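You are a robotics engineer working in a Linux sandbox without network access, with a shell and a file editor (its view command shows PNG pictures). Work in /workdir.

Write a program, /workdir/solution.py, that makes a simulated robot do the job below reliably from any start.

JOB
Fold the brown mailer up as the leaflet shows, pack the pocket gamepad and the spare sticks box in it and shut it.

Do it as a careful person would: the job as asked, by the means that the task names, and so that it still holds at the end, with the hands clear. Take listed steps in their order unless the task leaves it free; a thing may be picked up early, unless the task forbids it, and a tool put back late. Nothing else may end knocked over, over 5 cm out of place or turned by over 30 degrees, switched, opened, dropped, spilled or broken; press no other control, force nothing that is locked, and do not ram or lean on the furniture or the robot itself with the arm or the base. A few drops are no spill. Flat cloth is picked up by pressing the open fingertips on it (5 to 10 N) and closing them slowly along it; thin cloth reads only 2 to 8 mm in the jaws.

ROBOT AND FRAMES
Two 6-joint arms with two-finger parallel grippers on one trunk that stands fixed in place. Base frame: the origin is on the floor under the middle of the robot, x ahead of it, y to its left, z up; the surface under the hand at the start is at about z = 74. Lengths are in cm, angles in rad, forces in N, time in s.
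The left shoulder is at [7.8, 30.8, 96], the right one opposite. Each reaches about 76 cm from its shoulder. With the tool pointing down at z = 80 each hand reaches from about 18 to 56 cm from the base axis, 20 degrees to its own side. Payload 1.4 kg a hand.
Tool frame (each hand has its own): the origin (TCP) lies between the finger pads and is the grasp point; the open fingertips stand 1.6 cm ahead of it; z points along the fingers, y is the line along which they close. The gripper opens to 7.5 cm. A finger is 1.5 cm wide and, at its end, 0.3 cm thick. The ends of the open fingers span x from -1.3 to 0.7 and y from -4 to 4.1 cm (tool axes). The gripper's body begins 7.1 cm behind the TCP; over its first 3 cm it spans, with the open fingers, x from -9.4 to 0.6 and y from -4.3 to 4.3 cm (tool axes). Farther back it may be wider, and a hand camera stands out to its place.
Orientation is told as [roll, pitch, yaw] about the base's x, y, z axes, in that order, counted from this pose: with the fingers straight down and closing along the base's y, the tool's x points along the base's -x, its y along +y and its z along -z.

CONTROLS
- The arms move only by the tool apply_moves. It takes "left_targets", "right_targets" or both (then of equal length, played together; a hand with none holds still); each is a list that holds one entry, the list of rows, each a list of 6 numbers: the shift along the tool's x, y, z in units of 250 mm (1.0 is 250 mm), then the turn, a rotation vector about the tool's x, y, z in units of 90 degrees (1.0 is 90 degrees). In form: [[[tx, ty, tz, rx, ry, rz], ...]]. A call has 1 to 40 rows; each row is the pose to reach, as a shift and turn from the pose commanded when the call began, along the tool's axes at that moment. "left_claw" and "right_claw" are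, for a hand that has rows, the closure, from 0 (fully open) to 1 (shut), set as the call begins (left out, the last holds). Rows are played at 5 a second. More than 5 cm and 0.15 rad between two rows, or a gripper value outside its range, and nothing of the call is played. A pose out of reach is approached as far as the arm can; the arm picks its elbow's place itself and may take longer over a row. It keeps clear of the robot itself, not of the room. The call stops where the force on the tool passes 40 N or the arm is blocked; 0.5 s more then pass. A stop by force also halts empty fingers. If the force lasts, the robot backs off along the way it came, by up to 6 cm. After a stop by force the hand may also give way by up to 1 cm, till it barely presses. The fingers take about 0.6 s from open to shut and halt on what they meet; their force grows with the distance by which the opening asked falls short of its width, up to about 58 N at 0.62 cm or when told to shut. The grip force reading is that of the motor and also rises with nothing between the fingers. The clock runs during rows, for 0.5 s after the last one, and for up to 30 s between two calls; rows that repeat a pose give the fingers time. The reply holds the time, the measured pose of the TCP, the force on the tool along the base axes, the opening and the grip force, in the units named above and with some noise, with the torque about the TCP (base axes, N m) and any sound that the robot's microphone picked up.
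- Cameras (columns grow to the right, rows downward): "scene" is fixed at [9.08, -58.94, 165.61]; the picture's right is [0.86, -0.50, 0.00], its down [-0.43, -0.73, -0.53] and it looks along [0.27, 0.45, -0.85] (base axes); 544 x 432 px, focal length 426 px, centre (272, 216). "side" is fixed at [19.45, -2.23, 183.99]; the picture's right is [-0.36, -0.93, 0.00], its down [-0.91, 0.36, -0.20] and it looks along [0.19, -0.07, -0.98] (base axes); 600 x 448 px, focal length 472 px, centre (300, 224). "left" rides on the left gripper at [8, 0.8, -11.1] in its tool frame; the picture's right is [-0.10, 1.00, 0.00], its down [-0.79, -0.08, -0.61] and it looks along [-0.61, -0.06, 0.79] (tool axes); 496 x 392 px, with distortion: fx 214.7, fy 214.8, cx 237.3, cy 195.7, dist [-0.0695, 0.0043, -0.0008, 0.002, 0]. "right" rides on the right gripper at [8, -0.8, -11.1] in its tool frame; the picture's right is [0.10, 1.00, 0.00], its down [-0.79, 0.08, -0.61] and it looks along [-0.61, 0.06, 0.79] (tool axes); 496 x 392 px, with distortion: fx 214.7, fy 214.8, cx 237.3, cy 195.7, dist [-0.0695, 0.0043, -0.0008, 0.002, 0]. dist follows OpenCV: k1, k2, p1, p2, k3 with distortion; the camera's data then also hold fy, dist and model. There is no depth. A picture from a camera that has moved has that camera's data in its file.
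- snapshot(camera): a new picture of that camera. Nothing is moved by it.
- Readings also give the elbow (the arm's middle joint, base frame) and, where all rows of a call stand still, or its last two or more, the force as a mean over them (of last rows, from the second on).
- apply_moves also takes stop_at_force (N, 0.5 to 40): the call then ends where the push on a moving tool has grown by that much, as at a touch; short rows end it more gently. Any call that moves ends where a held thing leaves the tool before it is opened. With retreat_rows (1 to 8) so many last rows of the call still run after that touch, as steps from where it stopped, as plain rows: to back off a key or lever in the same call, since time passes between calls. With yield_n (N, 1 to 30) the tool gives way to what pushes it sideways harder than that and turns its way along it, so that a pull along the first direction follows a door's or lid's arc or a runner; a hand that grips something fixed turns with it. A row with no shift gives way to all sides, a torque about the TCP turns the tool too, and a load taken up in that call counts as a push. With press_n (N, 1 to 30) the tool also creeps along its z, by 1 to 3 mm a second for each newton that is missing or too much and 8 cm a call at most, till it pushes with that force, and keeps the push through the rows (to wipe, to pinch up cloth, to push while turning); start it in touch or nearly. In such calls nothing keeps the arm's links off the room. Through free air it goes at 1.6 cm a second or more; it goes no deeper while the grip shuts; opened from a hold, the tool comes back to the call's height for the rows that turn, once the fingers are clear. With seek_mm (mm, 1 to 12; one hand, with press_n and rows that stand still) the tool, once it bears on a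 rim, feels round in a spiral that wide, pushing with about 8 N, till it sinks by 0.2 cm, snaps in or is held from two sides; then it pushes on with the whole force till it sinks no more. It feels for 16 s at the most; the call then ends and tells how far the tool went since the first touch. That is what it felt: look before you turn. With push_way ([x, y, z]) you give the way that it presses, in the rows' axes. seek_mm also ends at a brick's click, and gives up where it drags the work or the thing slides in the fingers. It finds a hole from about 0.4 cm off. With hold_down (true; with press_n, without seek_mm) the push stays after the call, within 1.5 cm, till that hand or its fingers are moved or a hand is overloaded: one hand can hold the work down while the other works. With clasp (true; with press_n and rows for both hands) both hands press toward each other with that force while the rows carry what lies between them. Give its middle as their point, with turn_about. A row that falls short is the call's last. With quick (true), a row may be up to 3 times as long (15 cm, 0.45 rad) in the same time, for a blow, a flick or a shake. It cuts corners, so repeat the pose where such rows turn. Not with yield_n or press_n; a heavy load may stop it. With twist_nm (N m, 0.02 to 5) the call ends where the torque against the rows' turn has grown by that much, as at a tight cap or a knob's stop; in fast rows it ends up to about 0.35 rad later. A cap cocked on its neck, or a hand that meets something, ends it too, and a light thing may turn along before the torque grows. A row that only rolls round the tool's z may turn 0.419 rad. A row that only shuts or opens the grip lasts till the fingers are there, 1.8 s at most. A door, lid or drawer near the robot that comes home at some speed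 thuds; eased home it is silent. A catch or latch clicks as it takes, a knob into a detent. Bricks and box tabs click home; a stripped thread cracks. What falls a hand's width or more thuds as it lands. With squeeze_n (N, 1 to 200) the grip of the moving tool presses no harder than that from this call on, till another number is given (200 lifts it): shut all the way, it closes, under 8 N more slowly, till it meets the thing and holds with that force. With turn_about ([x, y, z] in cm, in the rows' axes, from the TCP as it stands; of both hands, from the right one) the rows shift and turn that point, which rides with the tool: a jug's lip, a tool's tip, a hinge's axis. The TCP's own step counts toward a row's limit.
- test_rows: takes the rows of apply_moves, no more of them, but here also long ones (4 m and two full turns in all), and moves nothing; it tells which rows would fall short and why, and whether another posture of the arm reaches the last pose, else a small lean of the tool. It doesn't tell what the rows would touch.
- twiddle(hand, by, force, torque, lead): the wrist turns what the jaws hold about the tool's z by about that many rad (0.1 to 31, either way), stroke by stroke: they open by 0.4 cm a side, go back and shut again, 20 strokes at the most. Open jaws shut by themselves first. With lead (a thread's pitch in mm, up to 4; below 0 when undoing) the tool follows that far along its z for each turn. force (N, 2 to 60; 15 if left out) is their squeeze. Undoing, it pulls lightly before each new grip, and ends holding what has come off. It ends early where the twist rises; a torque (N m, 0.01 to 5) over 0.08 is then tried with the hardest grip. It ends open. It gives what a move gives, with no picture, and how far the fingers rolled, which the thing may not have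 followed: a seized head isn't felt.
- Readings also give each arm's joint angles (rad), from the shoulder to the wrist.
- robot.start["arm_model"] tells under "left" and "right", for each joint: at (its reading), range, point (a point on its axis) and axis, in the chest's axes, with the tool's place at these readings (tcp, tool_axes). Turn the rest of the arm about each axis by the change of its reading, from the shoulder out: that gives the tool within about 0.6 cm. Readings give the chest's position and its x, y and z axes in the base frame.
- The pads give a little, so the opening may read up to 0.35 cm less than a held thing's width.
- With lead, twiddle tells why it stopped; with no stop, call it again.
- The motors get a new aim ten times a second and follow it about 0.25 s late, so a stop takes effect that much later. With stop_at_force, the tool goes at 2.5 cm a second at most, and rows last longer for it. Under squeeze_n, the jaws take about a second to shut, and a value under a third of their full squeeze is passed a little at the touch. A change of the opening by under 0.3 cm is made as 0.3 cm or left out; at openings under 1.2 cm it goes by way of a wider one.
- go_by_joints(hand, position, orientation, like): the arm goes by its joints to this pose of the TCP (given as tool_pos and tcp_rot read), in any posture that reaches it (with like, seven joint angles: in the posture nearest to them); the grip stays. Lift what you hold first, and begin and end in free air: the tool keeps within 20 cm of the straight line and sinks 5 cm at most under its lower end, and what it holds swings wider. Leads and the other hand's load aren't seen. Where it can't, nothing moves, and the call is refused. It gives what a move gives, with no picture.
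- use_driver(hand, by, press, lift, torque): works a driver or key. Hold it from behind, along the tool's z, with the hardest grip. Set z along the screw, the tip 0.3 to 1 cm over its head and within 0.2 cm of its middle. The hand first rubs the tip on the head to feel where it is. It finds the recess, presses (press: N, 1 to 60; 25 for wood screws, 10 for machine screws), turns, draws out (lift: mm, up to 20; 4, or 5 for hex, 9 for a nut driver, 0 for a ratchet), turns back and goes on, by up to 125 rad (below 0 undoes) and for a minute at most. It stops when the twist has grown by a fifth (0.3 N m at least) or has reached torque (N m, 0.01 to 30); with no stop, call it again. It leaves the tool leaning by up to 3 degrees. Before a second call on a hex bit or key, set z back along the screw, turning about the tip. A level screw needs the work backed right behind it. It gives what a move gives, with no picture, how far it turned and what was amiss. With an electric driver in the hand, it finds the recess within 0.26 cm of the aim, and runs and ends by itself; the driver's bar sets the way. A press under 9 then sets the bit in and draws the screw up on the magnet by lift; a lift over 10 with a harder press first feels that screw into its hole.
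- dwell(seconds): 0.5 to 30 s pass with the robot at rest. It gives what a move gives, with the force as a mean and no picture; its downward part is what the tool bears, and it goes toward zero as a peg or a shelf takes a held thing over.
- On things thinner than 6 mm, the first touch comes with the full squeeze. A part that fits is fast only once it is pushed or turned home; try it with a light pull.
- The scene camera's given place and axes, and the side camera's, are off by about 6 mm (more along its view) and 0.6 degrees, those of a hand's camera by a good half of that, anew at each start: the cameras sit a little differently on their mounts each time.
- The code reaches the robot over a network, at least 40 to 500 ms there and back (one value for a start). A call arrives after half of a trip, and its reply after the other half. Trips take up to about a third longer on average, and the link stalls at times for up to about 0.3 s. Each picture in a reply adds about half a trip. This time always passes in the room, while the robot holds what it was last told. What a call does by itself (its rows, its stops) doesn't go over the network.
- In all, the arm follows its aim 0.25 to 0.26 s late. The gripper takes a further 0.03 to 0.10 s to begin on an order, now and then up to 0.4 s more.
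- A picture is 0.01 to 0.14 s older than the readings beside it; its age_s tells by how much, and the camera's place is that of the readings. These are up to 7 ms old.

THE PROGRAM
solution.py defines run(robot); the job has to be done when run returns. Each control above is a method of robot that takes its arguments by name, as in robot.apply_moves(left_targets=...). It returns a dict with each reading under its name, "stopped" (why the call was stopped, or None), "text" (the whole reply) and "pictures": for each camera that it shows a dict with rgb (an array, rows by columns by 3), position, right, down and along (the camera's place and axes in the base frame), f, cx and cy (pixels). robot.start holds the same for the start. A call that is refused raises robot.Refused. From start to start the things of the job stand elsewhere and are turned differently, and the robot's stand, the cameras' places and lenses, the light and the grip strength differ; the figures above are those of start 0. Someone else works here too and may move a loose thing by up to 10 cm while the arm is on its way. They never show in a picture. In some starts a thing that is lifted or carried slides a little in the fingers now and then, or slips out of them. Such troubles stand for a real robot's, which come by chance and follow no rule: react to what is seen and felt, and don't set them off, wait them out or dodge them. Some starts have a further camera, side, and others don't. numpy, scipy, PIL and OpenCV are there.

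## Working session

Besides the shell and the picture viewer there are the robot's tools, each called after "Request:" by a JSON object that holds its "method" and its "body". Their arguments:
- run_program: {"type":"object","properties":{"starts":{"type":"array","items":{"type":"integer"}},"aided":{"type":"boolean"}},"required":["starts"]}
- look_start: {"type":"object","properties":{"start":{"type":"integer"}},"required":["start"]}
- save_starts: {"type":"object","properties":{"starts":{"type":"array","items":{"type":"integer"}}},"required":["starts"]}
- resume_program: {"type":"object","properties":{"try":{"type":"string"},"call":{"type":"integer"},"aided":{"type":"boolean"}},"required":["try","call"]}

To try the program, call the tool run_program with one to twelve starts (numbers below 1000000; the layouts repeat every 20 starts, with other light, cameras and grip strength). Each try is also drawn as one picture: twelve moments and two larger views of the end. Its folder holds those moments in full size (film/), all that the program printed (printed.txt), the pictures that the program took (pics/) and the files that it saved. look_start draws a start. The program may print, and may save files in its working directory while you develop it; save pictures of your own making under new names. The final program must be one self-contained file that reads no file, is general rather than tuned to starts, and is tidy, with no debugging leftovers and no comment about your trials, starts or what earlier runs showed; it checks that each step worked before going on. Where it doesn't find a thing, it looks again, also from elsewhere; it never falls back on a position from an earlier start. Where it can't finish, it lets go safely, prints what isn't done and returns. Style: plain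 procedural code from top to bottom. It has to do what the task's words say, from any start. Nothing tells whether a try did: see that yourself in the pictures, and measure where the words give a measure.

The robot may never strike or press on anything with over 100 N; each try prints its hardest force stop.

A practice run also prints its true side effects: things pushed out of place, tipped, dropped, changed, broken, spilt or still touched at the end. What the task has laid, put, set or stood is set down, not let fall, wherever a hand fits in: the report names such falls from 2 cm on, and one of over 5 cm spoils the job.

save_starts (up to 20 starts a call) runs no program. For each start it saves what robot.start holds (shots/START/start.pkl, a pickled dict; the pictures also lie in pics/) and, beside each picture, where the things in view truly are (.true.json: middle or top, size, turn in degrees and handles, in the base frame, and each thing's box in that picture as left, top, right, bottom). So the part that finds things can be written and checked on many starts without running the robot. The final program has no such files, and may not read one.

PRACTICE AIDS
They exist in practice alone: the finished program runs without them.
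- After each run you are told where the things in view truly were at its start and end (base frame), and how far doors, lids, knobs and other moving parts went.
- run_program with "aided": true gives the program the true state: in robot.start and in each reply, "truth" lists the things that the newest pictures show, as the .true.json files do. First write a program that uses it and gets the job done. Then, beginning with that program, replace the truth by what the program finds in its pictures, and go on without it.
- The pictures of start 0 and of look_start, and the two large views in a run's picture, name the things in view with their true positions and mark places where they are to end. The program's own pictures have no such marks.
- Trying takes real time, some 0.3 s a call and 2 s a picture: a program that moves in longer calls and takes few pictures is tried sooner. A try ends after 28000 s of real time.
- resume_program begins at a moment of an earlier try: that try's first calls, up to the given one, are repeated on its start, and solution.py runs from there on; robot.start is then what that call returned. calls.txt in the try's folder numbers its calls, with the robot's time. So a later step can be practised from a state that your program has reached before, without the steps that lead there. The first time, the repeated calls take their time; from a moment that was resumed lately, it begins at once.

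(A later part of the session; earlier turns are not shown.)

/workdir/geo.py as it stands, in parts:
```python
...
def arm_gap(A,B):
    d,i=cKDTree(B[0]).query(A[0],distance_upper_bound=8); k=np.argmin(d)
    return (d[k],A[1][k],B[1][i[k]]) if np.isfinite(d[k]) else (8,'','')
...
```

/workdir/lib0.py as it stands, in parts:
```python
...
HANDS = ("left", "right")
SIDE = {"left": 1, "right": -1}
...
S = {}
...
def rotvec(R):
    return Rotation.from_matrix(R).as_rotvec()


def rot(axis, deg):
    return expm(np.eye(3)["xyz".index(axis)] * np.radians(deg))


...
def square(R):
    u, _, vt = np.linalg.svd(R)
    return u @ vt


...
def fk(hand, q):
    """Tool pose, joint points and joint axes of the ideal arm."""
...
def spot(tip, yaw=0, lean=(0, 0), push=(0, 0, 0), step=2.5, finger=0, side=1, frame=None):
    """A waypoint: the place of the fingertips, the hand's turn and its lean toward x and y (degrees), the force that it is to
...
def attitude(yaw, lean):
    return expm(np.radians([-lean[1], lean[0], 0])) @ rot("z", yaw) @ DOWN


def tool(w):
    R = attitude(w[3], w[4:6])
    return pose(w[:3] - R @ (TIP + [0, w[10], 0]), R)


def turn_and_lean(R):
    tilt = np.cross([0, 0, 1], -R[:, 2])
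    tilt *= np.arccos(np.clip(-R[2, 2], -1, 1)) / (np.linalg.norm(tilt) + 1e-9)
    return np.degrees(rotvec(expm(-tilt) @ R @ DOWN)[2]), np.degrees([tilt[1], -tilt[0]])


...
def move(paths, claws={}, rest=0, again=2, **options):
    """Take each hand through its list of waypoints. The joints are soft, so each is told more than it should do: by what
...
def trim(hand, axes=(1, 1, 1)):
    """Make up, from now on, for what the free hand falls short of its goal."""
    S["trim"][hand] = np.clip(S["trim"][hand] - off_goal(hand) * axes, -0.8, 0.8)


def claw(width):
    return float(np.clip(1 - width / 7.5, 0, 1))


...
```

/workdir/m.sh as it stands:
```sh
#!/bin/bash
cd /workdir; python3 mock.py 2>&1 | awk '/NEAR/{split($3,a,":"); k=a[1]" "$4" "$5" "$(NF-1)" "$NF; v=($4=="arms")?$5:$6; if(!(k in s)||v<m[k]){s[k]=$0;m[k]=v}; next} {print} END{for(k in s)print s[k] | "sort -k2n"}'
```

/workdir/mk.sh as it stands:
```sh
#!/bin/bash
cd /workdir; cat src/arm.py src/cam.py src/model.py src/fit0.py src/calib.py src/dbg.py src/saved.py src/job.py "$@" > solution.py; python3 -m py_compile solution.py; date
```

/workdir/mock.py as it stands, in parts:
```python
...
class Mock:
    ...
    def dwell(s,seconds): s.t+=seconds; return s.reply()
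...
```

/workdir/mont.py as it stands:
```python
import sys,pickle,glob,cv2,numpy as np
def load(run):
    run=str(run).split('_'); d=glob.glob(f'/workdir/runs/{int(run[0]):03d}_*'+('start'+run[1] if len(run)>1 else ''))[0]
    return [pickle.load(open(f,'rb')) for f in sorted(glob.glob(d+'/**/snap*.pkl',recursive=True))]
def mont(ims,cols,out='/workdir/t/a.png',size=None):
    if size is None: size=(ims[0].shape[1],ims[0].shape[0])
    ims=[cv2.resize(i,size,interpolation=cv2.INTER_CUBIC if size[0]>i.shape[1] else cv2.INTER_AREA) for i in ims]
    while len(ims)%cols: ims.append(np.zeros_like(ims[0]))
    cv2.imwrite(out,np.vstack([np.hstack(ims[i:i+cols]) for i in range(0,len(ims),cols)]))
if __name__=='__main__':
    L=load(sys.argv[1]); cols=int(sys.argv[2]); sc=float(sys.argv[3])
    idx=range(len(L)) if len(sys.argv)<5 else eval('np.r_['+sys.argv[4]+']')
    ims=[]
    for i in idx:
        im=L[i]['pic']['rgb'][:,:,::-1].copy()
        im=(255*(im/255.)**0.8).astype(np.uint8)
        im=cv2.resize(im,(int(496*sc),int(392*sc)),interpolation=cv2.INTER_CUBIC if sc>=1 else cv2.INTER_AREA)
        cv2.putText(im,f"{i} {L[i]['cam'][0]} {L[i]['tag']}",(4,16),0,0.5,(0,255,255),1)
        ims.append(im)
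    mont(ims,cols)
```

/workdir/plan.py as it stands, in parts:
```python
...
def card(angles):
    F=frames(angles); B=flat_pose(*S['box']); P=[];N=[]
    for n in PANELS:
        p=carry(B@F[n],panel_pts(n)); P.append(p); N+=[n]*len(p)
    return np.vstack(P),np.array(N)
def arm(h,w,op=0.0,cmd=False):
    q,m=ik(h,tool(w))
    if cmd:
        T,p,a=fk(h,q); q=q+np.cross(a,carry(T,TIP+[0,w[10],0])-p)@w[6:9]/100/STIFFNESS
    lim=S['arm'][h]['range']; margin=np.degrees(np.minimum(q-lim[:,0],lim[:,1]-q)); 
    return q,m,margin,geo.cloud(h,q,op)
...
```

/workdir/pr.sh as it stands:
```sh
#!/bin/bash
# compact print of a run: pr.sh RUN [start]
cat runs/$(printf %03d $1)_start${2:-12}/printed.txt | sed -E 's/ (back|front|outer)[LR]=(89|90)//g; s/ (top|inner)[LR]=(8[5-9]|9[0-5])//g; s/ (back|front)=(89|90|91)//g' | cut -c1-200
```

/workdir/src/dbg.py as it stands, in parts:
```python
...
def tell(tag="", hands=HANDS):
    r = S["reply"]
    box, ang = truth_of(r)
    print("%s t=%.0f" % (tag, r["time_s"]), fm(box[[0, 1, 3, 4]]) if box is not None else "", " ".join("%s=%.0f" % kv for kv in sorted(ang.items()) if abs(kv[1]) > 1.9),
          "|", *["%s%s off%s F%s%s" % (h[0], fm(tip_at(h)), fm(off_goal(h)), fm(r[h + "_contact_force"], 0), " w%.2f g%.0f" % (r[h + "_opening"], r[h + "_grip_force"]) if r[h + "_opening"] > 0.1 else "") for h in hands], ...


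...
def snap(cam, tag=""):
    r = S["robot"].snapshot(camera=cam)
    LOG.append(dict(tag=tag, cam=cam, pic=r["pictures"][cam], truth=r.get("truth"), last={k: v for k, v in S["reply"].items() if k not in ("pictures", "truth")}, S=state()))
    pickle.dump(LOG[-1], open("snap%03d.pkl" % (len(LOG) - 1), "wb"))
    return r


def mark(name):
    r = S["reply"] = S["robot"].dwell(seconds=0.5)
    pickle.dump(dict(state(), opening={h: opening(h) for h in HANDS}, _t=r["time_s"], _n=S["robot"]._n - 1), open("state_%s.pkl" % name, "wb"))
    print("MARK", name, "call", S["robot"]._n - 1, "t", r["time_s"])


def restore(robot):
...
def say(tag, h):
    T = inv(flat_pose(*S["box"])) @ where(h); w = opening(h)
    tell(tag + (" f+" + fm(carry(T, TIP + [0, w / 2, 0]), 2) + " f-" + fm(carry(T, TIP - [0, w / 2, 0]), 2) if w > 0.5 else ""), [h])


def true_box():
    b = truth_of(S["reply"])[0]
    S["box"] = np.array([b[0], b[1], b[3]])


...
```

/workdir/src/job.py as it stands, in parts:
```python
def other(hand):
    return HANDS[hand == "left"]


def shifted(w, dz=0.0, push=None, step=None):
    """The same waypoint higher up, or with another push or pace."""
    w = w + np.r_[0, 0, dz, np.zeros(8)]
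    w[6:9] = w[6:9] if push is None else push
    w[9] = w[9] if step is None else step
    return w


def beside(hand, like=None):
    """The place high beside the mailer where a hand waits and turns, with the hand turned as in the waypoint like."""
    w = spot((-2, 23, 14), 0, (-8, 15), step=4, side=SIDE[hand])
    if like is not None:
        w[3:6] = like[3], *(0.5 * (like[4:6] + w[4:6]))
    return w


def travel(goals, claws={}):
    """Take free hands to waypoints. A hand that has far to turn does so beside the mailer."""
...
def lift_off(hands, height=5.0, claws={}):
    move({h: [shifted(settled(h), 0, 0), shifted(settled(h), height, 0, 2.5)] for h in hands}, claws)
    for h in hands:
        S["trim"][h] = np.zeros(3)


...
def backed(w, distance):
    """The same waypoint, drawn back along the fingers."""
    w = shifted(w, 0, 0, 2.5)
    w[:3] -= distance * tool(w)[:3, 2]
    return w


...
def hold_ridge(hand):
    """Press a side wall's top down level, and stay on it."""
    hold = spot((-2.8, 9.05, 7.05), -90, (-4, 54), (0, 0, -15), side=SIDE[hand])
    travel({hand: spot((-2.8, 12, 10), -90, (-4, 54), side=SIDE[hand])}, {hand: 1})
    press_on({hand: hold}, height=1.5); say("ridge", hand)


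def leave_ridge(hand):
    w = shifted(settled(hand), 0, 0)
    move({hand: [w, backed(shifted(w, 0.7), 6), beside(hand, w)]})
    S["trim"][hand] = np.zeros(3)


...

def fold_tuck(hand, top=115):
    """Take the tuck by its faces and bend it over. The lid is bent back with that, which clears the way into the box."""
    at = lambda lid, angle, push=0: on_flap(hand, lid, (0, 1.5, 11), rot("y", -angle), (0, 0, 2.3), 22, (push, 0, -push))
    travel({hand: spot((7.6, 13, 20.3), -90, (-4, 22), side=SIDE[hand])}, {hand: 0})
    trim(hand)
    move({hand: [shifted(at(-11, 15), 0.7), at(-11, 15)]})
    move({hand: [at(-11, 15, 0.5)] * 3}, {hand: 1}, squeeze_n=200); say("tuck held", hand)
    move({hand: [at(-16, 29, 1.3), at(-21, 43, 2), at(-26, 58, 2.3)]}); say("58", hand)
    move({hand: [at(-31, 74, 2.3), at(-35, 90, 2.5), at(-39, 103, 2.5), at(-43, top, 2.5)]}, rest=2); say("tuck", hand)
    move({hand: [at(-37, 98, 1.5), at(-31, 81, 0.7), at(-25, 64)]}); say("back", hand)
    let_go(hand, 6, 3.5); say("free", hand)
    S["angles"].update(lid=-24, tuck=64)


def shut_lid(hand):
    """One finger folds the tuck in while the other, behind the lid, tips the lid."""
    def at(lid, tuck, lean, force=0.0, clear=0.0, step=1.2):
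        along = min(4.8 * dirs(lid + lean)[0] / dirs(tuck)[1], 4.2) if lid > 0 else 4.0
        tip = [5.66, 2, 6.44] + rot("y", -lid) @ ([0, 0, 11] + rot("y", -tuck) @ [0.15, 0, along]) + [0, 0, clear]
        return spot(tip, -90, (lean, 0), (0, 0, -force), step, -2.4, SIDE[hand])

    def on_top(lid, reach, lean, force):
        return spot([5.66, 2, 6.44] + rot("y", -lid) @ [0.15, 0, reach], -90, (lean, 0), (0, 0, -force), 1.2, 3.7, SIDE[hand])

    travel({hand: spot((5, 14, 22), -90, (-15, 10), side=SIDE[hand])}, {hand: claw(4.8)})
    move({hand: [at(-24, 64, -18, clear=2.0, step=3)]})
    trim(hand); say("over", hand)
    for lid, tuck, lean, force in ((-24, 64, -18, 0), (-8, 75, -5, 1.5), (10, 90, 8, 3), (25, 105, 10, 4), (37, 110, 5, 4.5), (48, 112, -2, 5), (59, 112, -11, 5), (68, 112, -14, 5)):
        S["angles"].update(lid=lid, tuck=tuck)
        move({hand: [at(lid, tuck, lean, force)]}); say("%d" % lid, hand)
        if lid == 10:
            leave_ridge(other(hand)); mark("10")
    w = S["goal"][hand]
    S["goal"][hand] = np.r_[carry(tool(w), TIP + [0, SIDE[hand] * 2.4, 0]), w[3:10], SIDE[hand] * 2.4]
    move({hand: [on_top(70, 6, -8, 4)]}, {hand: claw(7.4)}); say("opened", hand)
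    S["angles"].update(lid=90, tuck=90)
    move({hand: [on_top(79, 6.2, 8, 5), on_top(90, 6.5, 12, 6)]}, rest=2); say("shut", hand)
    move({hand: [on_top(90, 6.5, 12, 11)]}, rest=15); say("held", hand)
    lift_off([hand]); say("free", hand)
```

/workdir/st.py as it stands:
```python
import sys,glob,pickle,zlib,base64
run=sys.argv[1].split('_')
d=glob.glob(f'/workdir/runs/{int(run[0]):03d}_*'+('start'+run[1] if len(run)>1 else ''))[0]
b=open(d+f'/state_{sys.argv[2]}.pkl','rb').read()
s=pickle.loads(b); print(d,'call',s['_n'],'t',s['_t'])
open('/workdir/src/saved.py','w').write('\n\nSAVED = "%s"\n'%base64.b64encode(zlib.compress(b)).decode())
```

```bash
cd /workdir && python3 mont.py 54 2 1.0 8 9 && python3 -c "
from PIL import Image
print(Image.open('/workdir/t/a.png').size)"
```

```text
Traceback (most recent call last):
  File "/workdir/mont.py", line 15, in <module>
    im=L[i]['pic']['rgb'][:,:,::-1].copy()
       ~^^^
IndexError: list index out of range
```

```bash
cd /workdir && cat > t/p3.py <<'E'
import sys; sys.path.insert(0,'/workdir')
from plan import *
S['box']=np.array([36.5,0,0])
base=dict(front=90,back=90,**{k+s:90 for k in('front','back','outer','top','inner') for s in 'LR'})
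def on_flap(hand, lid, crease, turn, reach, lean, push=(0, 0, 0), step=2.0, yaw0=-90):
    R = rot("y", -lid)
    yaw, lean = turn_and_lean(R @ turn @ attitude(yaw0, (0, lean)))
    return spot([5.66, 0, 6.44] + R @ (crease + turn @ reach), yaw, lean, R @ push, step, side=SIDE[hand])
for bx in (36.5,40):
  S['box'][0]=bx
  for lid in (0,-10,-25):
    for u,r,lean in ((6.6,2.9,55),(6.6,4.3,55),(7.2,4.3,70),(7.2,4.3,80),(7.5,4.3,35),(7.5,4.3,15)):
        out=[]
        for a in (0,90,144,155,165):
            w=on_flap('left',lid,(0,8.67,u),rot('z',a),(0,r,0),lean)
            q,m,mg,A=arm('left',w,0.3); C=card(dict(base,lid=lid,wingL=a,wingR=0)); k=C[1]!='wingL'
            d,p,b=geo.arm_gap(A,(C[0][k],C[1][k]))
            e=np.degrees(np.linalg.norm(rotvec(fk('left',q)[0][:3,:3]@tool(w)[:3,:3].T)))
            out.append('%d: %.1f %s/%s J%d %.0f%s'%(a,d,p,b,mg.argmin(),mg.min(),' e%.0f'%e if e>1 else ''))
        print(bx,lid,u,r,lean,' | '.join(out))
E
python3 t/p3.py
```

```text
36.5 0 6.6 2.9 55 0: 2.6 f0-1/lid J4 34 | 90: 2.6 f0-1/lid J2 39 | 144: 0.2 plate/tuck J5 3 | 155: 0.1 plate/tuck J3 0 e7 | 165: 0.0 plate/tuck J3 0 e15
36.5 0 6.6 4.3 55 0: 4.0 f0-1/lid J4 34 | 90: 4.0 f0-1/lid J2 37 | 144: 1.0 plate/tuck J5 0 | 155: 0.1 f2-1/tuck J3 0 e9 | 165: 0.0 f2-1/tuck J3 0 e17
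36.5 0 7.2 4.3 70 0: 4.1 f0-1/lid J4 18 | 90: 4.1 f0-1/lid J2 25 | 144: 2.1 f0-1/lid J3 0 e9 | 155: 1.1 plate/tuck J3 0 e17 | 165: 0.2 plate/tuck J3 0 e25
36.5 0 7.2 4.3 80 0: 4.2 f0-1/lid J4 8 | 90: 4.2 f0-1/lid J2 19 | 144: 2.1 f0-1/lid J3 0 e15 | 155: 1.3 f0-1/lid J3 0 e23 | 165: 0.6 f0-1/lid J3 0 e31
36.5 0 7.5 4.3 35 0: 3.0 f2+1/tuck J3 40 | 90: 1.8 f2-1/tuck J2 57 | 144: 0.1 f2-1/tuck J3 14 | 155: 0.0 f1-1/tuck J3 2 | 165: 0.0 plate/tuck J3 0 e5
36.5 0 7.5 4.3 15 0: 0.2 f2+1/tuck J3 30 | 90: 0.1 f2-1/tuck J3 39 | 144: 0.0 f1-1/tuck J3 20 | 155: 0.0 f1-1/tuck J3 15 | 165: 0.1 f2-1/tuck J5 6
36.5 -10 6.6 2.9 55 0: 2.6 f0-1/lid J4 32 | 90: 2.6 f0-1/lid J2 51 | 144: 0.4 plate/tuck J3 0 e1 | 155: 0.3 plate/tuck J3 0 e10 | 165: 0.1 plate/tuck J3 0 e17
36.5 -10 6.6 4.3 55 0: 4.0 f0-1/lid J4 32 | 90: 4.0 f0-1/lid J2 49 | 144: 1.3 f2-1/tuck J3 0 e2 | 155: 0.9 plate/tuck J3 0 e11 | 165: 0.4 plate/tuck J3 0 e18
36.5 -10 7.2 4.3 70 0: 4.1 f0-1/lid J4 18 | 90: 4.1 f0-1/lid J2 36 | 144: 2.2 f0-1/lid J3 0 e7 | 155: 1.4 f0-1/lid J3 0 e17 | 165: 0.8 f0-1/lid J3 0 e25
36.5 -10 7.2 4.3 80 0: 4.2 f0-1/lid J4 8 | 90: 4.2 f0-1/lid J2 27 | 144: 2.2 f0-1/lid J3 0 e11 | 155: 1.5 f0-1/lid J3 0 e21 | 165: 0.8 f0-1/lid J3 0 e30
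36.5 -10 7.5 4.3 35 0: 3.0 f2+1/tuck J3 24 | 90: 1.8 f2-1/tuck J3 49 | 144: 0.1 f2-1/tuck J3 1 | 155: 0.1 f2-1/tuck J3 0 e6 | 165: 0.0 f1-1/tuck J3 0 e11
36.5 -10 7.5 4.3 15 0: 0.2 f2+1/tuck J3 13 | 90: 0.1 f2-1/tuck J3 24 | 144: 0.0 f1-1/tuck J3 4 | 155: 0.1 f1-1/tuck J3 0 | 165: 0.1 f1-1/tuck J3 0 e3
36.5 -25 6.6 2.9 55 0: 2.6 f0-1/lid J3 12 | 90: 2.6 f0-1/lid J3 57 | 144: 1.3 f0-1/lid J3 0 e8 | 155: 0.9 f0-1/lid J3 0 e17 | 165: 0.4 f0-1/lid J3 0 e25
36.5 -25 6.6 4.3 55 0: 4.0 f0-1/lid J3 9 | 90: 4.0 f0-1/lid J3 56 | 144: 2.1 f0-1/lid J3 0 e10 | 155: 1.5 f0-1/lid J3 0 e19 | 165: 0.8 f0-1/lid J3 0 e26
36.5 -25 7.2 4.3 70 0: 4.1 f0-1/lid J3 13 | 90: 4.1 f0-1/lid J2 54 | 144: 2.2 f0-1/lid J3 0 e10 | 155: 1.5 f0-1/lid J3 0 e21 | 165: 0.8 f0-1/lid J3 0 e30
36.5 -25 7.2 4.3 80 0: 4.2 f0-1/lid J4 8 | 90: 4.2 f0-1/lid J2 44 | 144: 2.2 f0-1/lid J3 0 e11 | 155: 1.5 f0-1/lid J3 0 e22 | 165: 0.8 f0-1/lid J3 0 e31
36.5 -25 7.5 4.3 35 0: 3.1 f2+1/tuck J3 0 e2 | 90: 1.8 f2-1/tuck J3 28 | 144: 1.0 f2-1/tuck J3 0 e11 | 155: 1.0 f2-1/tuck J3 0 e17 | 165: 0.8 f0-1/lid J3 0 e23
36.5 -25 7.5 4.3 15 0: 0.4 f2+1/tuck J3 0 e9 | 90: 0.1 f2-1/tuck J3 0 e2 | 144: 0.1 f2-1/tuck J3 0 e12 | 155: 0.1 f1-1/tuck J3 0 e15 | 165: 0.1 f1-1/tuck J3 0 e17
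40 0 6.6 2.9 55 0: 2.6 f0-1/lid J4 34 | 90: 2.6 f0-1/lid J2 44 | 144: 0.2 plate/tuck J3 5 | 155: 0.1 f2-1/tuck J3 0 e6 | 165: 0.0 f2-1/tuck J3 0 e14
40 0 6.6 4.3 55 0: 4.0 f0-1/lid J4 34 | 90: 4.0 f0-1/lid J2 42 | 144: 1.0 plate/tuck J3 1 | 155: 0.4 plate/tuck J3 0 e8 | 165: 0.0 plate/tuck J3 0 e16
40 0 7.2 4.3 70 0: 4.1 f0-1/lid J4 18 | 90: 4.1 f0-1/lid J2 30 | 144: 2.1 f0-1/lid J3 0 e6 | 155: 1.4 f0-1/lid J3 0 e16 | 165: 0.7 f0-1/lid J3 0 e24
40 0 7.2 4.3 80 0: 4.2 f0-1/lid J4 8 | 90: 4.2 f0-1/lid J3 21 | 144: 2.1 f0-1/lid J3 0 e12 | 155: 1.4 f0-1/lid J3 0 e21 | 165: 0.7 f0-1/lid J3 0 e29
40 0 7.5 4.3 35 0: 3.0 f2+1/tuck J3 36 | 90: 1.8 f2-1/tuck J2 63 | 144: 0.1 f2-1/tuck J3 12 | 155: 0.0 f2-1/tuck J3 0 | 165: 0.1 f2-1/tuck J3 0 e6
40 0 7.5 4.3 15 0: 0.2 f2+1/tuck J3 26 | 90: 0.1 f2-1/tuck J3 37 | 144: 0.0 f1-1/tuck J3 16 | 155: 0.0 f1-1/tuck J3 11 | 165: 0.1 f2-1/tuck J3 5
40 -10 6.6 2.9 55 0: 2.6 f0-1/lid J3 31 | 90: 2.6 f0-1/lid J2 57 | 144: 0.5 plate/tuck J3 0 e2 | 155: 0.5 plate/tuck J3 0 e11 | 165: 0.2 plate/tuck J3 0 e18
40 -10 6.6 4.3 55 0: 4.0 f0-1/lid J3 28 | 90: 4.0 f0-1/lid J2 55 | 144: 1.4 f2-1/tuck J3 0 e3 | 155: 1.2 plate/tuck J3 0 e12 | 165: 0.8 f0-1/lid J3 0 e20
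40 -10 7.2 4.3 70 0: 4.1 f0-1/lid J4 18 | 90: 4.1 f0-1/lid J2 41 | 144: 2.2 f0-1/lid J3 0 e7 | 155: 1.5 f0-1/lid J3 0 e17 | 165: 0.8 f0-1/lid J3 0 e26
40 -10 7.2 4.3 80 0: 4.2 f0-1/lid J4 8 | 90: 4.2 f0-1/lid J2 32 | 144: 1.9 caml/front J3 0 e12 | 155: 1.5 f0-1/lid J3 0 e20 | 165: 0.8 f0-1/lid J3 0 e29
40 -10 7.5 4.3 35 0: 3.0 f2+1/tuck J3 17 | 90: 1.8 f2-1/tuck J3 48 | 144: 0.1 f2-1/tuck J3 0 e2 | 155: 0.1 plate/tuck J3 0 e8 | 165: 0.1 plate/tuck J3 0 e14
40 -10 7.5 4.3 15 0: 0.2 f2+1/tuck J3 5 | 90: 0.1 f2-1/tuck J3 20 | 144: 0.1 f1-1/tuck J3 0 e2 | 155: 0.1 f1-1/tuck J3 0 e5 | 165: 0.0 f2-1/tuck J3 0 e7
40 -25 6.6 2.9 55 0: 2.6 f0-1/lid J3 1 | 90: 2.6 f0-1/lid J3 55 | 144: 1.3 f0-1/lid J3 0 e11 | 155: 0.9 f0-1/lid J3 0 e19 | 165: 0.5 f0-1/lid J3 0 e27
40 -25 6.6 4.3 55 0: 4.0 f0-1/lid J3 0 | 90: 4.0 f0-1/lid J3 55 | 144: 2.1 f0-1/lid J3 0 e12 | 155: 1.5 f0-1/lid J3 0 e21 | 165: 0.8 f0-1/lid J3 0 e29
40 -25 7.2 4.3 70 0: 4.1 f0-1/lid J3 4 | 90: 4.1 f0-1/lid J2 60 | 144: 2.2 f0-1/lid J3 0 e11 | 155: 1.5 f0-1/lid J3 0 e22 | 165: 0.9 f0-1/lid J3 0 e31
40 -25 7.2 4.3 80 0: 4.2 f0-1/lid J3 5 | 90: 4.2 f0-1/lid J2 49 | 144: 2.2 f0-1/lid J3 0 e11 | 155: 1.5 f0-1/lid J3 0 e22 | 165: 0.9 f0-1/lid J3 0 e32
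40 -25 7.5 4.3 35 0: 3.4 f2+1/tuck J3 0 e7 | 90: 1.8 f2-1/tuck J3 23 | 144: 1.5 f2-1/tuck J3 0 e15 | 155: 1.5 f0-1/lid J3 0 e21 | 165: 0.8 f0-1/lid J3 0 e26
40 -25 7.5 4.3 15 0: 0.6 f2+1/tuck J3 0 e14 | 90: 0.2 f2-1/tuck J3 0 e7 | 144: 0.4 f2-1/tuck J3 0 e17 | 155: 0.4 f2-1/tuck J3 0 e19 | 165: 0.3 plate/tuck J3 0 e22
```

View /workdir/runs/054_start12/film/09_578s.png

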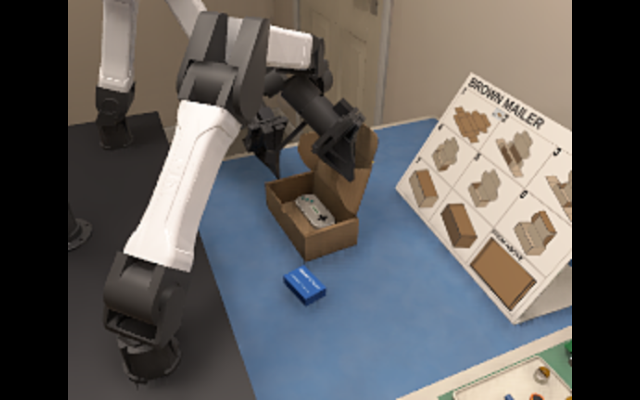

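```bash
cd /workdir && python3 - <<'E'
s=open('src/job.py').read()
s=s.replace('''def fold_tuck(hand, top=115):''','''def pinch_wing(hand, gap=1.5):
    """With one finger behind the lid, the other presses the wing nearly flat: it then springs back to about square."""
    at = lambda x, y, step=1.2: on_flap(hand, -4, (x, y, 6.6), np.eye(3), (0, 0, 0), 60, step=step)
    move({hand: [backed(at(-1.3, 11.5), 3), at(-1.3, 11.5)]}, {hand: claw(5)})
    trim(hand); say("beside wing", hand)
    move({hand: [at(-1.3, 7.2)]}); say("115", hand)
    move({hand: [at(-1.6, 6.0)]}, {hand: claw(3.5)}); say("130", hand)
    move({hand: [at(0.15 - gap / 2, 4.8)]}, {hand: claw(gap)}, rest=8); say("pinched", hand)
    move({hand: [at(-1.3, 7.2)]}, {hand: claw(4.4)})
    move({hand: [at(-1.3, 11), backed(at(-1.3, 11), 4)]}); say("free", hand)
    S["trim"][hand] = np.zeros(3)
    S["angles"]["wing" + hand[0].upper()] = 92


def fold_tuck(hand, top=115):''')
open('src/job.py','w').write(s)
E
cat > src/e23.py <<'E'


def look(tag):
    r = snap("scene"); S["reply"] = S["robot"].dwell(seconds=0.5); tell(tag); true_box()


def run(robot):
    restore(robot)
    look("start")
    travel({"right": spot((3, 18, 18), -90, (-4, 55), side=-1)})
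    pinch_wing("right"); true_box()
    travel({"right": beside("right", spot((0, 0, 0), -90, (0, 50), side=-1))})
    leave_ridge("left"); true_box()
    hold_ridge("right"); true_box()
    pinch_wing("left", 1.2); true_box()
    mark("pinched")
    fold_tuck("left"); true_box()
    mark("tuck")
    shut_lid("left")
    travel({h: beside(h, S["goal"][h]) for h in HANDS})
    look("end")
    S["reply"] = robot.dwell(seconds=5); tell("later")
E
python3 st.py 54 wings; ./mk.sh src/e23.py; ./m.sh
```

```text
/workdir/runs/054_start12 call 65 t 585.2
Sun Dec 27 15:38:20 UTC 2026
mock ok: time 91 calls 52
  NEAR 7 pinch_wing:980<run:1037 right card 0.1 f1-1 lid
  NEAR 8 pinch_wing:981<run:1037 right card 0.0 f1-1 wingR
  NEAR 17 pinch_wing:979<run:1041 left card 0.1 f1+1 wingL
  NEAR 19 pinch_wing:981<run:1041 left card 0.0 f1-1 wingL
  NEAR 21 pinch_wing:983<run:1041 left card 0.6 f1+1 lid
  NEAR 29 let_go:645<fold_tuck:998 left card 0.1 f1+1 tuck
```

Request:
{"method": "resume_program", "body": {"try": "054_start12", "call": 293, "aided": true}}

```text
start 12: the program ran to its end; ended at 680 s after 50 calls; force stops 2, the hardest at 44 N; side effects: none; picture: runs/055_start12/film.png
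truly, at the start (base frame, cm): brown mailer middle [32.8, -0.5, 74.1], turned -87.0 degrees; pocket gamepad middle [43.8, 21.8, 74.8], turned -158.0 degrees; brown mailer inside top [33.2, -0.5, 74.3], turned -87.0 degrees; spare sticks box middle [45.4, -32.0, 75.0], turned -119.0 degrees; brown mailer right wall top middle [33.5, -17.0, 74.1], turned to 0.0 degrees (shut 90.0, open 0.0); brown mailer right inner wall middle [33.6, -20.4, 74.1], turned to 0.0 degrees (shut 90.0, open 0.0); brown mailer left wall top middle [32.0, 15.9, 74.1], turned to 0.0 degrees (shut 90.0, open 0.0); brown mailer right outer wall middle [33.3, -13.5, 74.1], turned to -0.0 degrees (shut 90.0, open 0.0); brown mailer left inner wall middle [31.9, 19.4, 74.1], turned to 0.0 degrees (shut 90.0, open 0.0); brown mailer left outer wall middle [32.2, 12.5, 74.1], turned to -0.0 degrees (shut 90.0, open 0.0); brown mailer left back ear middle [40.9, 11.8, 74.1], turned to 0.0 degrees (shut 90.0, open 0.0); brown mailer right back ear middle [41.9, -12.1, 74.1], turned to 0.0 degrees (shut 90.0, open 0.0); brown mailer right front ear middle [24.6, -12.9, 74.1], turned to -0.0 degrees (shut 90.0, open 0.0); brown mailer left front ear middle [23.6, 11.1, 74.1], turned to -0.0 degrees (shut 90.0, open 0.0); brown mailer left lid wing middle [49.8, 11.3, 74.1], turned to 0.0 degrees (shut 90.0, open 0.0); brown mailer right lid wing middle [50.7, -10.8, 74.1], turned to 0.0 degrees (shut 90.0, open 0.0)
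truly, at the end (base frame, cm): brown mailer middle [40.4, 1.1, 74.1], turned -85.0 degrees; pocket gamepad middle [42.5, 3.6, 75.1], turned 95.0 degrees; brown mailer inside top [40.8, 1.1, 74.3], turned -85.0 degrees; spare sticks box middle [31.7, -16.1, 75.0], turned -77.0 degrees; brown mailer right wall top middle [41.2, -8.4, 80.4], turned to 93.8 degrees (shut 90.0, open 0.0); brown mailer right lid wing middle [40.8, -7.6, 81.8], turned to 90.0 degrees (shut 90.0, open 0.0); brown mailer left lid wing middle [39.3, 9.7, 81.8], turned to 91.1 degrees (shut 90.0, open 0.0); brown mailer left wall top middle [39.6, 10.6, 80.4], turned to 93.6 degrees (shut 90.0, open 0.0); brown mailer right outer wall middle [41.2, -8.7, 77.3], turned to 89.6 degrees (shut 90.0, open 0.0); brown mailer right inner wall middle [41.1, -8.0, 77.3], turned to 85.6 degrees (shut 90.0, open 0.0); brown mailer left outer wall middle [39.5, 10.9, 77.3], turned to 89.6 degrees (shut 90.0, open 0.0); brown mailer left inner wall middle [39.6, 10.2, 77.3], turned to 85.7 degrees (shut 90.0, open 0.0); brown mailer tuck flap middle [34.3, 0.6, 86.4], turned to 45.8 degrees (shut 90.0, open 0.0); brown mailer lid middle [41.4, 1.2, 83.7], turned to 52.9 degrees (shut 90.0, open 0.0); brown mailer front wall middle [34.8, 0.6, 77.3], turned to 91.0 degrees (shut 90.0, open 0.0); brown mailer back wall middle [45.9, 1.5, 77.3], turned to 91.2 degrees (shut 90.0, open 0.0)
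truly, parts that move: brown mailer right wall top turns from 90 (shut) to 0 (open) degrees: 0 at the start, 0 to 94.9 on the way, 93.8 at the end; brown mailer right inner wall turns from 90 (shut) to 0 (open) degrees: 0 at the start, 0 to 91.1 on the way, 85.6 at the end; brown mailer left wall top turns from 90 (shut) to 0 (open) degrees: 0 at the start, 0 to 94.9 on the way, 93.6 at the end; brown mailer right outer wall turns from 90 (shut) to 0 (open) degrees: -0 at the start, -0 to 90.5 on the way, 89.6 at the end; brown mailer left inner wall turns from 90 (shut) to 0 (open) degrees: 0 at the start, 0 to 93.3 on the way, 85.7 at the end; brown mailer left outer wall turns from 90 (shut) to 0 (open) degrees: -0 at the start, -0 to 90.4 on the way, 89.6 at the end; brown mailer left back ear turns from 90 (shut) to 0 (open) degrees: 0 at the start, 0 to 0 on the way, 0 at the end; brown mailer right back ear turns from 90 (shut) to 0 (open) degrees: 0 at the start, 0 to 0 on the way, 0 at the end
wingL=91 wingR=90 | l(-3.4,2.1,13.5) off(-1.2,0.0,-0.4) F(1,-1,5) w4.82 g0
37 f+(0.66,2.27,11.48) f-(-4.15,2.23,12.14) t=657 (40.1,0.8,4.0,0.0) back=91 front=90 innerL=86 innerR=86 lid=44 outerL=90 outerR=90 topL=94 topR=94 tuck=97 wingL=91 wingR=90 | l(-4.1,2.2,12.1) off(-1.0,0.2,0.0) F(-5,3,6) w4.85 g2
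48 f+(-0.45,2.07,10.37) f-(-5.30,2.08,10.46) t=658 (40.1,0.8,4.0,0.0) back=91 front=90 innerL=86 innerR=86 lid=56 outerL=90 outerR=90 topL=94 topR=94 tuck=91 wingL=91 wingR=90 | l(-5.3,2.1,10.5) off(-1.4,-0.0,-0.0) F(4,-6,5) w4.85 g3
59 f+(-1.17,2.19,8.78) f-(-5.98,2.20,8.13) t=659 (40.2,0.8,4.0,0.0) back=91 front=90 innerL=86 innerR=86 lid=71 outerL=90 outerR=90 topL=94 topR=94 tuck=85 wingL=91 wingR=90 | l(-6.0,2.2,8.1) off(-1.5,0.1,-0.6) F(2,-5,3) w4.85 g3
68 f+(-1.55,2.10,7.54) f-(-6.29,2.14,6.65) t=661 (40.3,0.9,4.0,0.0) back=91 front=90 innerL=86 innerR=86 lid=81 outerL=90 outerR=90 topL=94 topR=94 tuck=73 wingL=91 wingR=90 | l(-6.3,2.1,6.7) off(-1.6,0.0,-0.9) F(-1,2,2) w4.82 g2
   MOVED (0.6,0.1,0.0) shut_lid:1022
opened f+(-0.42,2.37,8.07) f-(-7.80,2.35,7.30) t=662 (40.9,1.0,4.0,0.0) back=91 front=90 innerL=86 innerR=86 lid=76 outerL=90 outerR=90 topL=94 topR=94 tuck=59 wingL=91 wingR=90 | l(-0.4,2.4,8.1) off(-0.5,0.3,-0.6) F(-2,5,1) w7.42 g1
shut f+(-0.61,2.25,6.96) f-(-7.88,2.24,8.45) t=664 (40.9,1.0,4.0,0.0) back=91 front=90 innerL=86 innerR=86 lid=86 outerL=90 outerR=90 topL=94 topR=94 tuck=51 wingL=91 wingR=90 | l(-0.6,2.2,7.0) off(0.2,0.3,0.4) F(-2,2,8) w7.42 g0
held f+(-0.51,2.16,6.87) f-(-7.78,2.15,8.36) t=668 (40.9,1.0,4.0,0.0) back=91 front=91 innerL=86 innerR=86 lid=87 outerL=90 outerR=90 topL=94 topR=94 tuck=43 wingL=91 wingR=90 | l(-0.5,2.2,6.9) off(0.3,0.2,0.3) F(2,-1,17) w7.42 g0
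   MOVED (-0.5,0.1,1.0) lift_off:629<shut_lid:1026
free f+(-0.54,2.53,11.74) f-(-7.82,2.51,13.15) t=670 (40.4,1.1,5.0,0.0) back=91 front=91 innerL=86 innerR=86 lid=53 outerL=90 outerR=90 topL=94 topR=94 tuck=46 wingL=91 wingR=90 | l(-0.5,2.5,11.7) off(0.0,0.4,0.2) F(6,-6,1) w7.42 g0
end t=674 (40.4,1.1,5.0,0.0) back=91 front=91 innerL=86 innerR=86 lid=53 outerL=90 outerR=90 topL=94 topR=94 tuck=46 wingL=91 wingR=90 | l(-1.6,22.1,14.1) off(-0.1,-0.1,0.1) F(3,-1,0) w7.42 g0 r(-0.9,-21.6,12.1) off(0.6,1.3,-1.9) F(2,-0,-1)
later t=680 (40.4,1.1,5.0,0.0) back=91 front=91 innerL=86 innerR=86 lid=53 outerL=90 outerR=90 topL=94 topR=94 tuck=46 wingL=91 wingR=90 | l(-1.8,21.9,14.1) off(-0.2,-0.1,0.1) F(3,-2,0) w7.42 g0 r(-1.8,-21.9,12.1) off(0.6,1.3,-1.9) F(2,-0,-0)
```

```bash
cd /workdir && ./pr.sh 55 | head -50
```

```text
start t=587 (39.6,0.5,4.0,0.0) lid=-4 wingL=75 wingR=75 | l(-3.6,8.7,7.0) off(-0.7,-0.5,-0.1) F(1,-0,20) r(1.0,-9.7,17.8) off(0.2,0.2,0.1) F(3,0,0) w2.51 g0
beside wing f+(3.24,-10.36,13.00) f-(8.26,-10.34,12.84) t=595 (39.6,0.5,4.0,0.0) lid=-4 wingL=75 wingR=75 | r(5.7,-10.4,12.9) off(0.8,1.2,-0.2) F(6,-2,-0) w5.02 g0
115 f+(2.19,-7.10,12.69) f-(7.21,-7.12,12.41) t=596 (39.6,0.5,4.0,0.0) lid=-5 wingL=75 wingR=119 | r(4.7,-7.1,12.5) off(-0.1,0.1,-0.6) F(2,-2,-2) w5.02 g1
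130 f+(2.79,-6.02,12.96) f-(6.29,-6.04,12.78) t=597 (39.6,0.5,4.0,1.0) lid=-5 wingL=75 wingR=133 | r(4.5,-6.0,12.9) off(0.0,-0.0,-0.3) F(4,-2,-2) w3.50 g0
pinched f+(5.03,-4.71,13.30) f-(6.35,-4.71,13.23) t=600 (39.7,0.8,5.0,2.0) lid=-5 wingL=74 wingR=164 | r(5.7,-4.7,13.3) off(0.2,0.1,0.2) F(-1,-2,1) w1.32 g0
free f+(2.87,-14.28,14.41) f-(7.28,-14.28,14.26) t=604 (39.7,0.8,5.0,2.0) lid=-5 wingL=74 wingR=90 | r(5.1,-14.3,14.3) off(0.1,0.2,-0.8) F(-5,2,-1) w4.42 g0
ridge t=613 (39.7,0.8,5.0,0.0) lid=-5 wingL=74 wingR=90 | r(-2.5,-7.5,6.8) off(0.1,1.6,-0.3) F(-4,-1,20)
beside wing f+(6.65,11.36,12.55) f-(1.66,11.37,13.07) t=616 (39.7,0.8,5.0,0.0) lid=-5 wingL=74 wingR=90 | l(4.2,11.4,12.8) off(-0.7,-0.2,-0.3) F(0,1,2) w5.02 g0
115 f+(6.99,7.76,12.46) f-(2.00,7.72,13.02) t=617 (39.7,0.8,5.0,0.0) lid=-5 wingL=110 wingR=90 | l(4.5,7.7,12.7) off(-0.4,0.5,-0.4) F(-1,2,1) w5.02 g0
130 f+(6.09,6.53,12.56) f-(2.58,6.48,12.97) t=618 (39.7,0.8,5.0,0.0) lid=-6 wingL=129 wingR=90 | l(4.3,6.5,12.8) off(-0.2,0.5,-0.4) F(6,1,-2) w3.53 g1
pinched f+(6.47,5.52,12.87) f-(5.26,5.49,12.99) t=621 (39.8,0.8,5.0,0.0) lid=-7 wingL=165 wingR=90 | l(5.9,5.5,12.9) off(0.1,0.7,-0.1) F(-4,3,1) w1.22 g1
free f+(7.48,14.51,14.91) f-(3.08,14.50,15.34) t=624 (39.8,0.8,4.0,0.0) lid=-6 wingL=91 wingR=90 | l(5.3,14.5,15.1) off(0.3,0.1,0.0) F(-1,-1,-1) w4.42 g0
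MARK pinched call 21 t 625.8
tuck held t=632 (39.9,0.8,4.0,0.0) back=88 lid=-9 tuck=12 wingL=91 wingR=90 | l(7.4,1.5,19.7) off(-0.2,-0.0,0.1) F(-2,1,2) w0.20 g59
58 t=634 (39.9,0.8,4.0,0.0) back=85 lid=-17 tuck=52 wingL=91 wingR=90 | l(8.8,1.6,18.7) off(-0.5,0.1,0.4) F(2,-2,6) w0.20 g59
tuck t=636 (39.9,0.8,4.0,0.0) back=86 lid=-38 tuck=114 wingL=91 wingR=90 | l(10.8,1.3,15.3) off(-0.1,-0.2,0.1) F(1,0,6) w0.20 g59
back t=638 (39.9,0.8,4.0,0.0) back=88 lid=-23 tuck=62 wingL=91 wingR=90 | l(8.6,1.7,18.2) off(-0.3,0.1,0.0) F(-4,2,2) w0.20 g59
free f+(6.51,3.49,23.88) f-(3.75,3.50,21.73) t=641 (39.9,0.8,4.0,0.0) lid=-17 tuck=59 wingL=91 wingR=90 | l(5.1,3.5,22.8) off(0.0,-0.4,0.3) F(4,-3,0) w3.50 g0
MARK tuck call 30 t 642.0
over f+(12.14,1.78,22.96) f-(7.62,1.80,21.36) t=645 (39.9,0.8,4.0,0.0) lid=-17 tuck=59 wingL=91 wingR=90 | l(7.6,1.8,21.4) off(-0.0,-0.2,-0.3) F(-7,6,-4) w4.79 g0
-24 f+(11.87,2.09,21.33) f-(7.30,2.11,19.88) t=647 (39.9,0.8,4.0,0.0) lid=-17 tuck=59 wingL=91 wingR=90 | l(7.3,2.1,19.9) off(-0.4,0.1,0.2) F(-5,4,-1) w4.79 g0
-8 f+(8.28,2.24,19.52) f-(3.55,2.27,18.77) t=648 (39.9,0.8,4.0,0.0) lid=-5 tuck=72 wingL=91 wingR=90 | l(3.5,2.3,18.8) off(-0.0,0.3,-0.3) F(-3,4,-1) w4.79 g0
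10 f+(4.02,2.07,16.15) f-(-0.80,2.11,16.33) t=650 (39.9,0.8,4.0,0.0) lid=16 tuck=90 wingL=91 wingR=90 | l(-0.8,2.1,16.3) off(-0.4,0.1,-0.4) F(6,-6,5) w4.82 g0
MARK 10 call 37 t 654.3
25 f+(1.32,2.13,12.76) f-(-3.45,2.13,13.46) t=656 (39.9,0.8,4.0,0.0) lid=35 tuck=99 wingL=91 wingR=90 | l(-3.4,2.1,13.5) off(-1.2,0.0,-0.4) F(1,-1,5) w4.82 g0
37 f+(0.66,2.27,11.48) f-(-4.15,2.23,12.14) t=657 (40.1,0.8,4.0,0.0) lid=44 tuck=97 wingL=91 wingR=90 | l(-4.1,2.2,12.1) off(-1.0,0.2,0.0) F(-5,3,6) w4.85 g2
48 f+(-0.45,2.07,10.37) f-(-5.30,2.08,10.46) t=658 (40.1,0.8,4.0,0.0) lid=56 tuck=91 wingL=91 wingR=90 | l(-5.3,2.1,10.5) off(-1.4,-0.0,-0.0) F(4,-6,5) w4.85 g3
59 f+(-1.17,2.19,8.78) f-(-5.98,2.20,8.13) t=659 (40.2,0.8,4.0,0.0) lid=71 tuck=85 wingL=91 wingR=90 | l(-6.0,2.2,8.1) off(-1.5,0.1,-0.6) F(2,-5,3) w4.85 g3
68 f+(-1.55,2.10,7.54) f-(-6.29,2.14,6.65) t=661 (40.3,0.9,4.0,0.0) lid=81 tuck=73 wingL=91 wingR=90 | l(-6.3,2.1,6.7) off(-1.6,0.0,-0.9) F(-1,2,2) w4.82 g2
   MOVED (0.6,0.1,0.0) shut_lid:1022
opened f+(-0.42,2.37,8.07) f-(-7.80,2.35,7.30) t=662 (40.9,1.0,4.0,0.0) lid=76 tuck=59 wingL=91 wingR=90 | l(-0.4,2.4,8.1) off(-0.5,0.3,-0.6) F(-2,5,1) w7.42 g1
shut f+(-0.61,2.25,6.96) f-(-7.88,2.24,8.45) t=664 (40.9,1.0,4.0,0.0) lid=86 tuck=51 wingL=91 wingR=90 | l(-0.6,2.2,7.0) off(0.2,0.3,0.4) F(-2,2,8) w7.42 g0
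held f+(-0.51,2.16,6.87) f-(-7.78,2.15,8.36) t=668 (40.9,1.0,4.0,0.0) lid=87 tuck=43 wingL=91 wingR=90 | l(-0.5,2.2,6.9) off(0.3,0.2,0.3) F(2,-1,17) w7.42 g0
   MOVED (-0.5,0.1,1.0) lift_off:629<shut_lid:1026
free f+(-0.54,2.53,11.74) f-(-7.82,2.51,13.15) t=670 (40.4,1.1,5.0,0.0) lid=53 tuck=46 wingL=91 wingR=90 | l(-0.5,2.5,11.7) off(0.0,0.4,0.2) F(6,-6,1) w7.42 g0
end t=674 (40.4,1.1,5.0,0.0) lid=53 tuck=46 wingL=91 wingR=90 | l(-1.6,22.1,14.1) off(-0.1,-0.1,0.1) F(3,-1,0) w7.42 g0 r(-0.9,-21.6,12.1) off(0.6,1.3,-1.9) F(2,-0,-1)
later t=680 (40.4,1.1,5.0,0.0) lid=53 tuck=46 wingL=91 wingR=90 | l(-1.8,21.9,14.1) off(-0.2,-0.1,0.1) F(3,-2,0) w7.42 g0 r(-1.8,-21.9,12.1) off(0.6,1.3,-1.9) F(2,-0,-0)
```

```bash
cd /workdir && python3 - <<'E'
s=open('src/job.py').read()
i=s.index('def shut_lid(hand):')
s=s[:i]+'''def shut_lid(hand):
    """Take the lid and the tuck between the fingers like a roof, squeeze it till the tuck will pass the front wall, and turn
    it about the lid's crease. The finger on the lid then presses it home."""
    def at(lid, tuck, lean, width, inward=0.0, step=1.2):
        tip = rot("y", -lid) @ ([0, 0, 11] + rot("y", -tuck) @ [0.15, 0, 3.6])
        way = tip / np.linalg.norm(tip)
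        return spot([5.66, 3.5, 6.44] + tip + rot("y", lean) @ [width / 2, 0, 0], -90, (lean, 0),
                    -inward * way + 0.8 * (lid > -10) * rot("y", -90) @ way, step, side=SIDE[hand])

    def on_top(lid, lean, width, force):
        tip = rot("y", -lid) @ [0.15, 0, 7.5]
        return spot([5.66, 3.5, 6.44] + tip - rot("y", lean) @ [width / 2, 0, 0], -90, (lean, 0), rot("y", -lid) @ [-force, 0, 0], 1.2, side=SIDE[hand])

    travel({hand: spot((5, 14, 22), -90, (-15, 10), side=SIDE[hand])}, {hand: claw(4.8)})
    move({hand: [shifted(at(-19, 60, -18, 4.8, step=3), 2)]})
    trim(hand); say("over", hand)
    S["angles"].update(lid=8, tuck=88)
    move({hand: [at(-19, 60, -18, 4.8), at(-6, 74, -5, 4.8, 1.0), at(8, 88, 6, 4.8, 2.2)]}); say("8", hand)
    S["angles"].update(lid=24, tuck=112)
    move({hand: [at(17, 101, 9, 4.8, 3.2), at(24, 110, 9, 4.8, 3.8)]}); say("24", hand)
    trim(hand)
    move({hand: [at(24, 114, 9, 4.0, 3)]}, {hand: claw(4.0)}); say("squeezed", hand)
    leave_ridge(other(hand)); say("left", hand); mark("24")
    for lid in (38, 50, 60, 69):
        S["angles"].update(lid=lid)
        trim(hand)
        move({hand: [at(lid, 114, 33 - lid, 4.0, 0.6)]}); say("%d" % lid, hand)
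    for lid, lean, width in ((73, -30, 5.0), (77, -18, 6.2), (81, -5, 7.4)):
        S["angles"].update(lid=lid, tuck=180 - lid)
        move({hand: [on_top(lid, lean, width, 2.5)]}, {hand: claw(width)}); say("opened", hand)
    S["angles"].update(lid=90, tuck=90)
    move({hand: [on_top(91, 10, 7.4, 5)]}, rest=2); say("shut", hand)
    move({hand: [on_top(92, 10, 7.4, 9)]}, rest=15); say("held", hand)
    lift_off([hand]); say("free", hand)
'''
open('src/job.py','w').write(s)
E
cat > src/e24.py <<'E'


def look(tag):
    r = snap("scene"); S["reply"] = S["robot"].dwell(seconds=0.5); tell(tag); true_box()


def run(robot):
    restore(robot)
    look("start")
    shut_lid("left")
    travel({h: beside(h, S["goal"][h]) for h in HANDS})
    look("end")
    S["reply"] = robot.dwell(seconds=5); tell("later")
E
python3 st.py 55 tuck; ./mk.sh src/e24.py; ./m.sh
```

```text
/workdir/runs/055_start12 call 30 t 642.0
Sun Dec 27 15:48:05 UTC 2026
mock ok: time 38 calls 25
```

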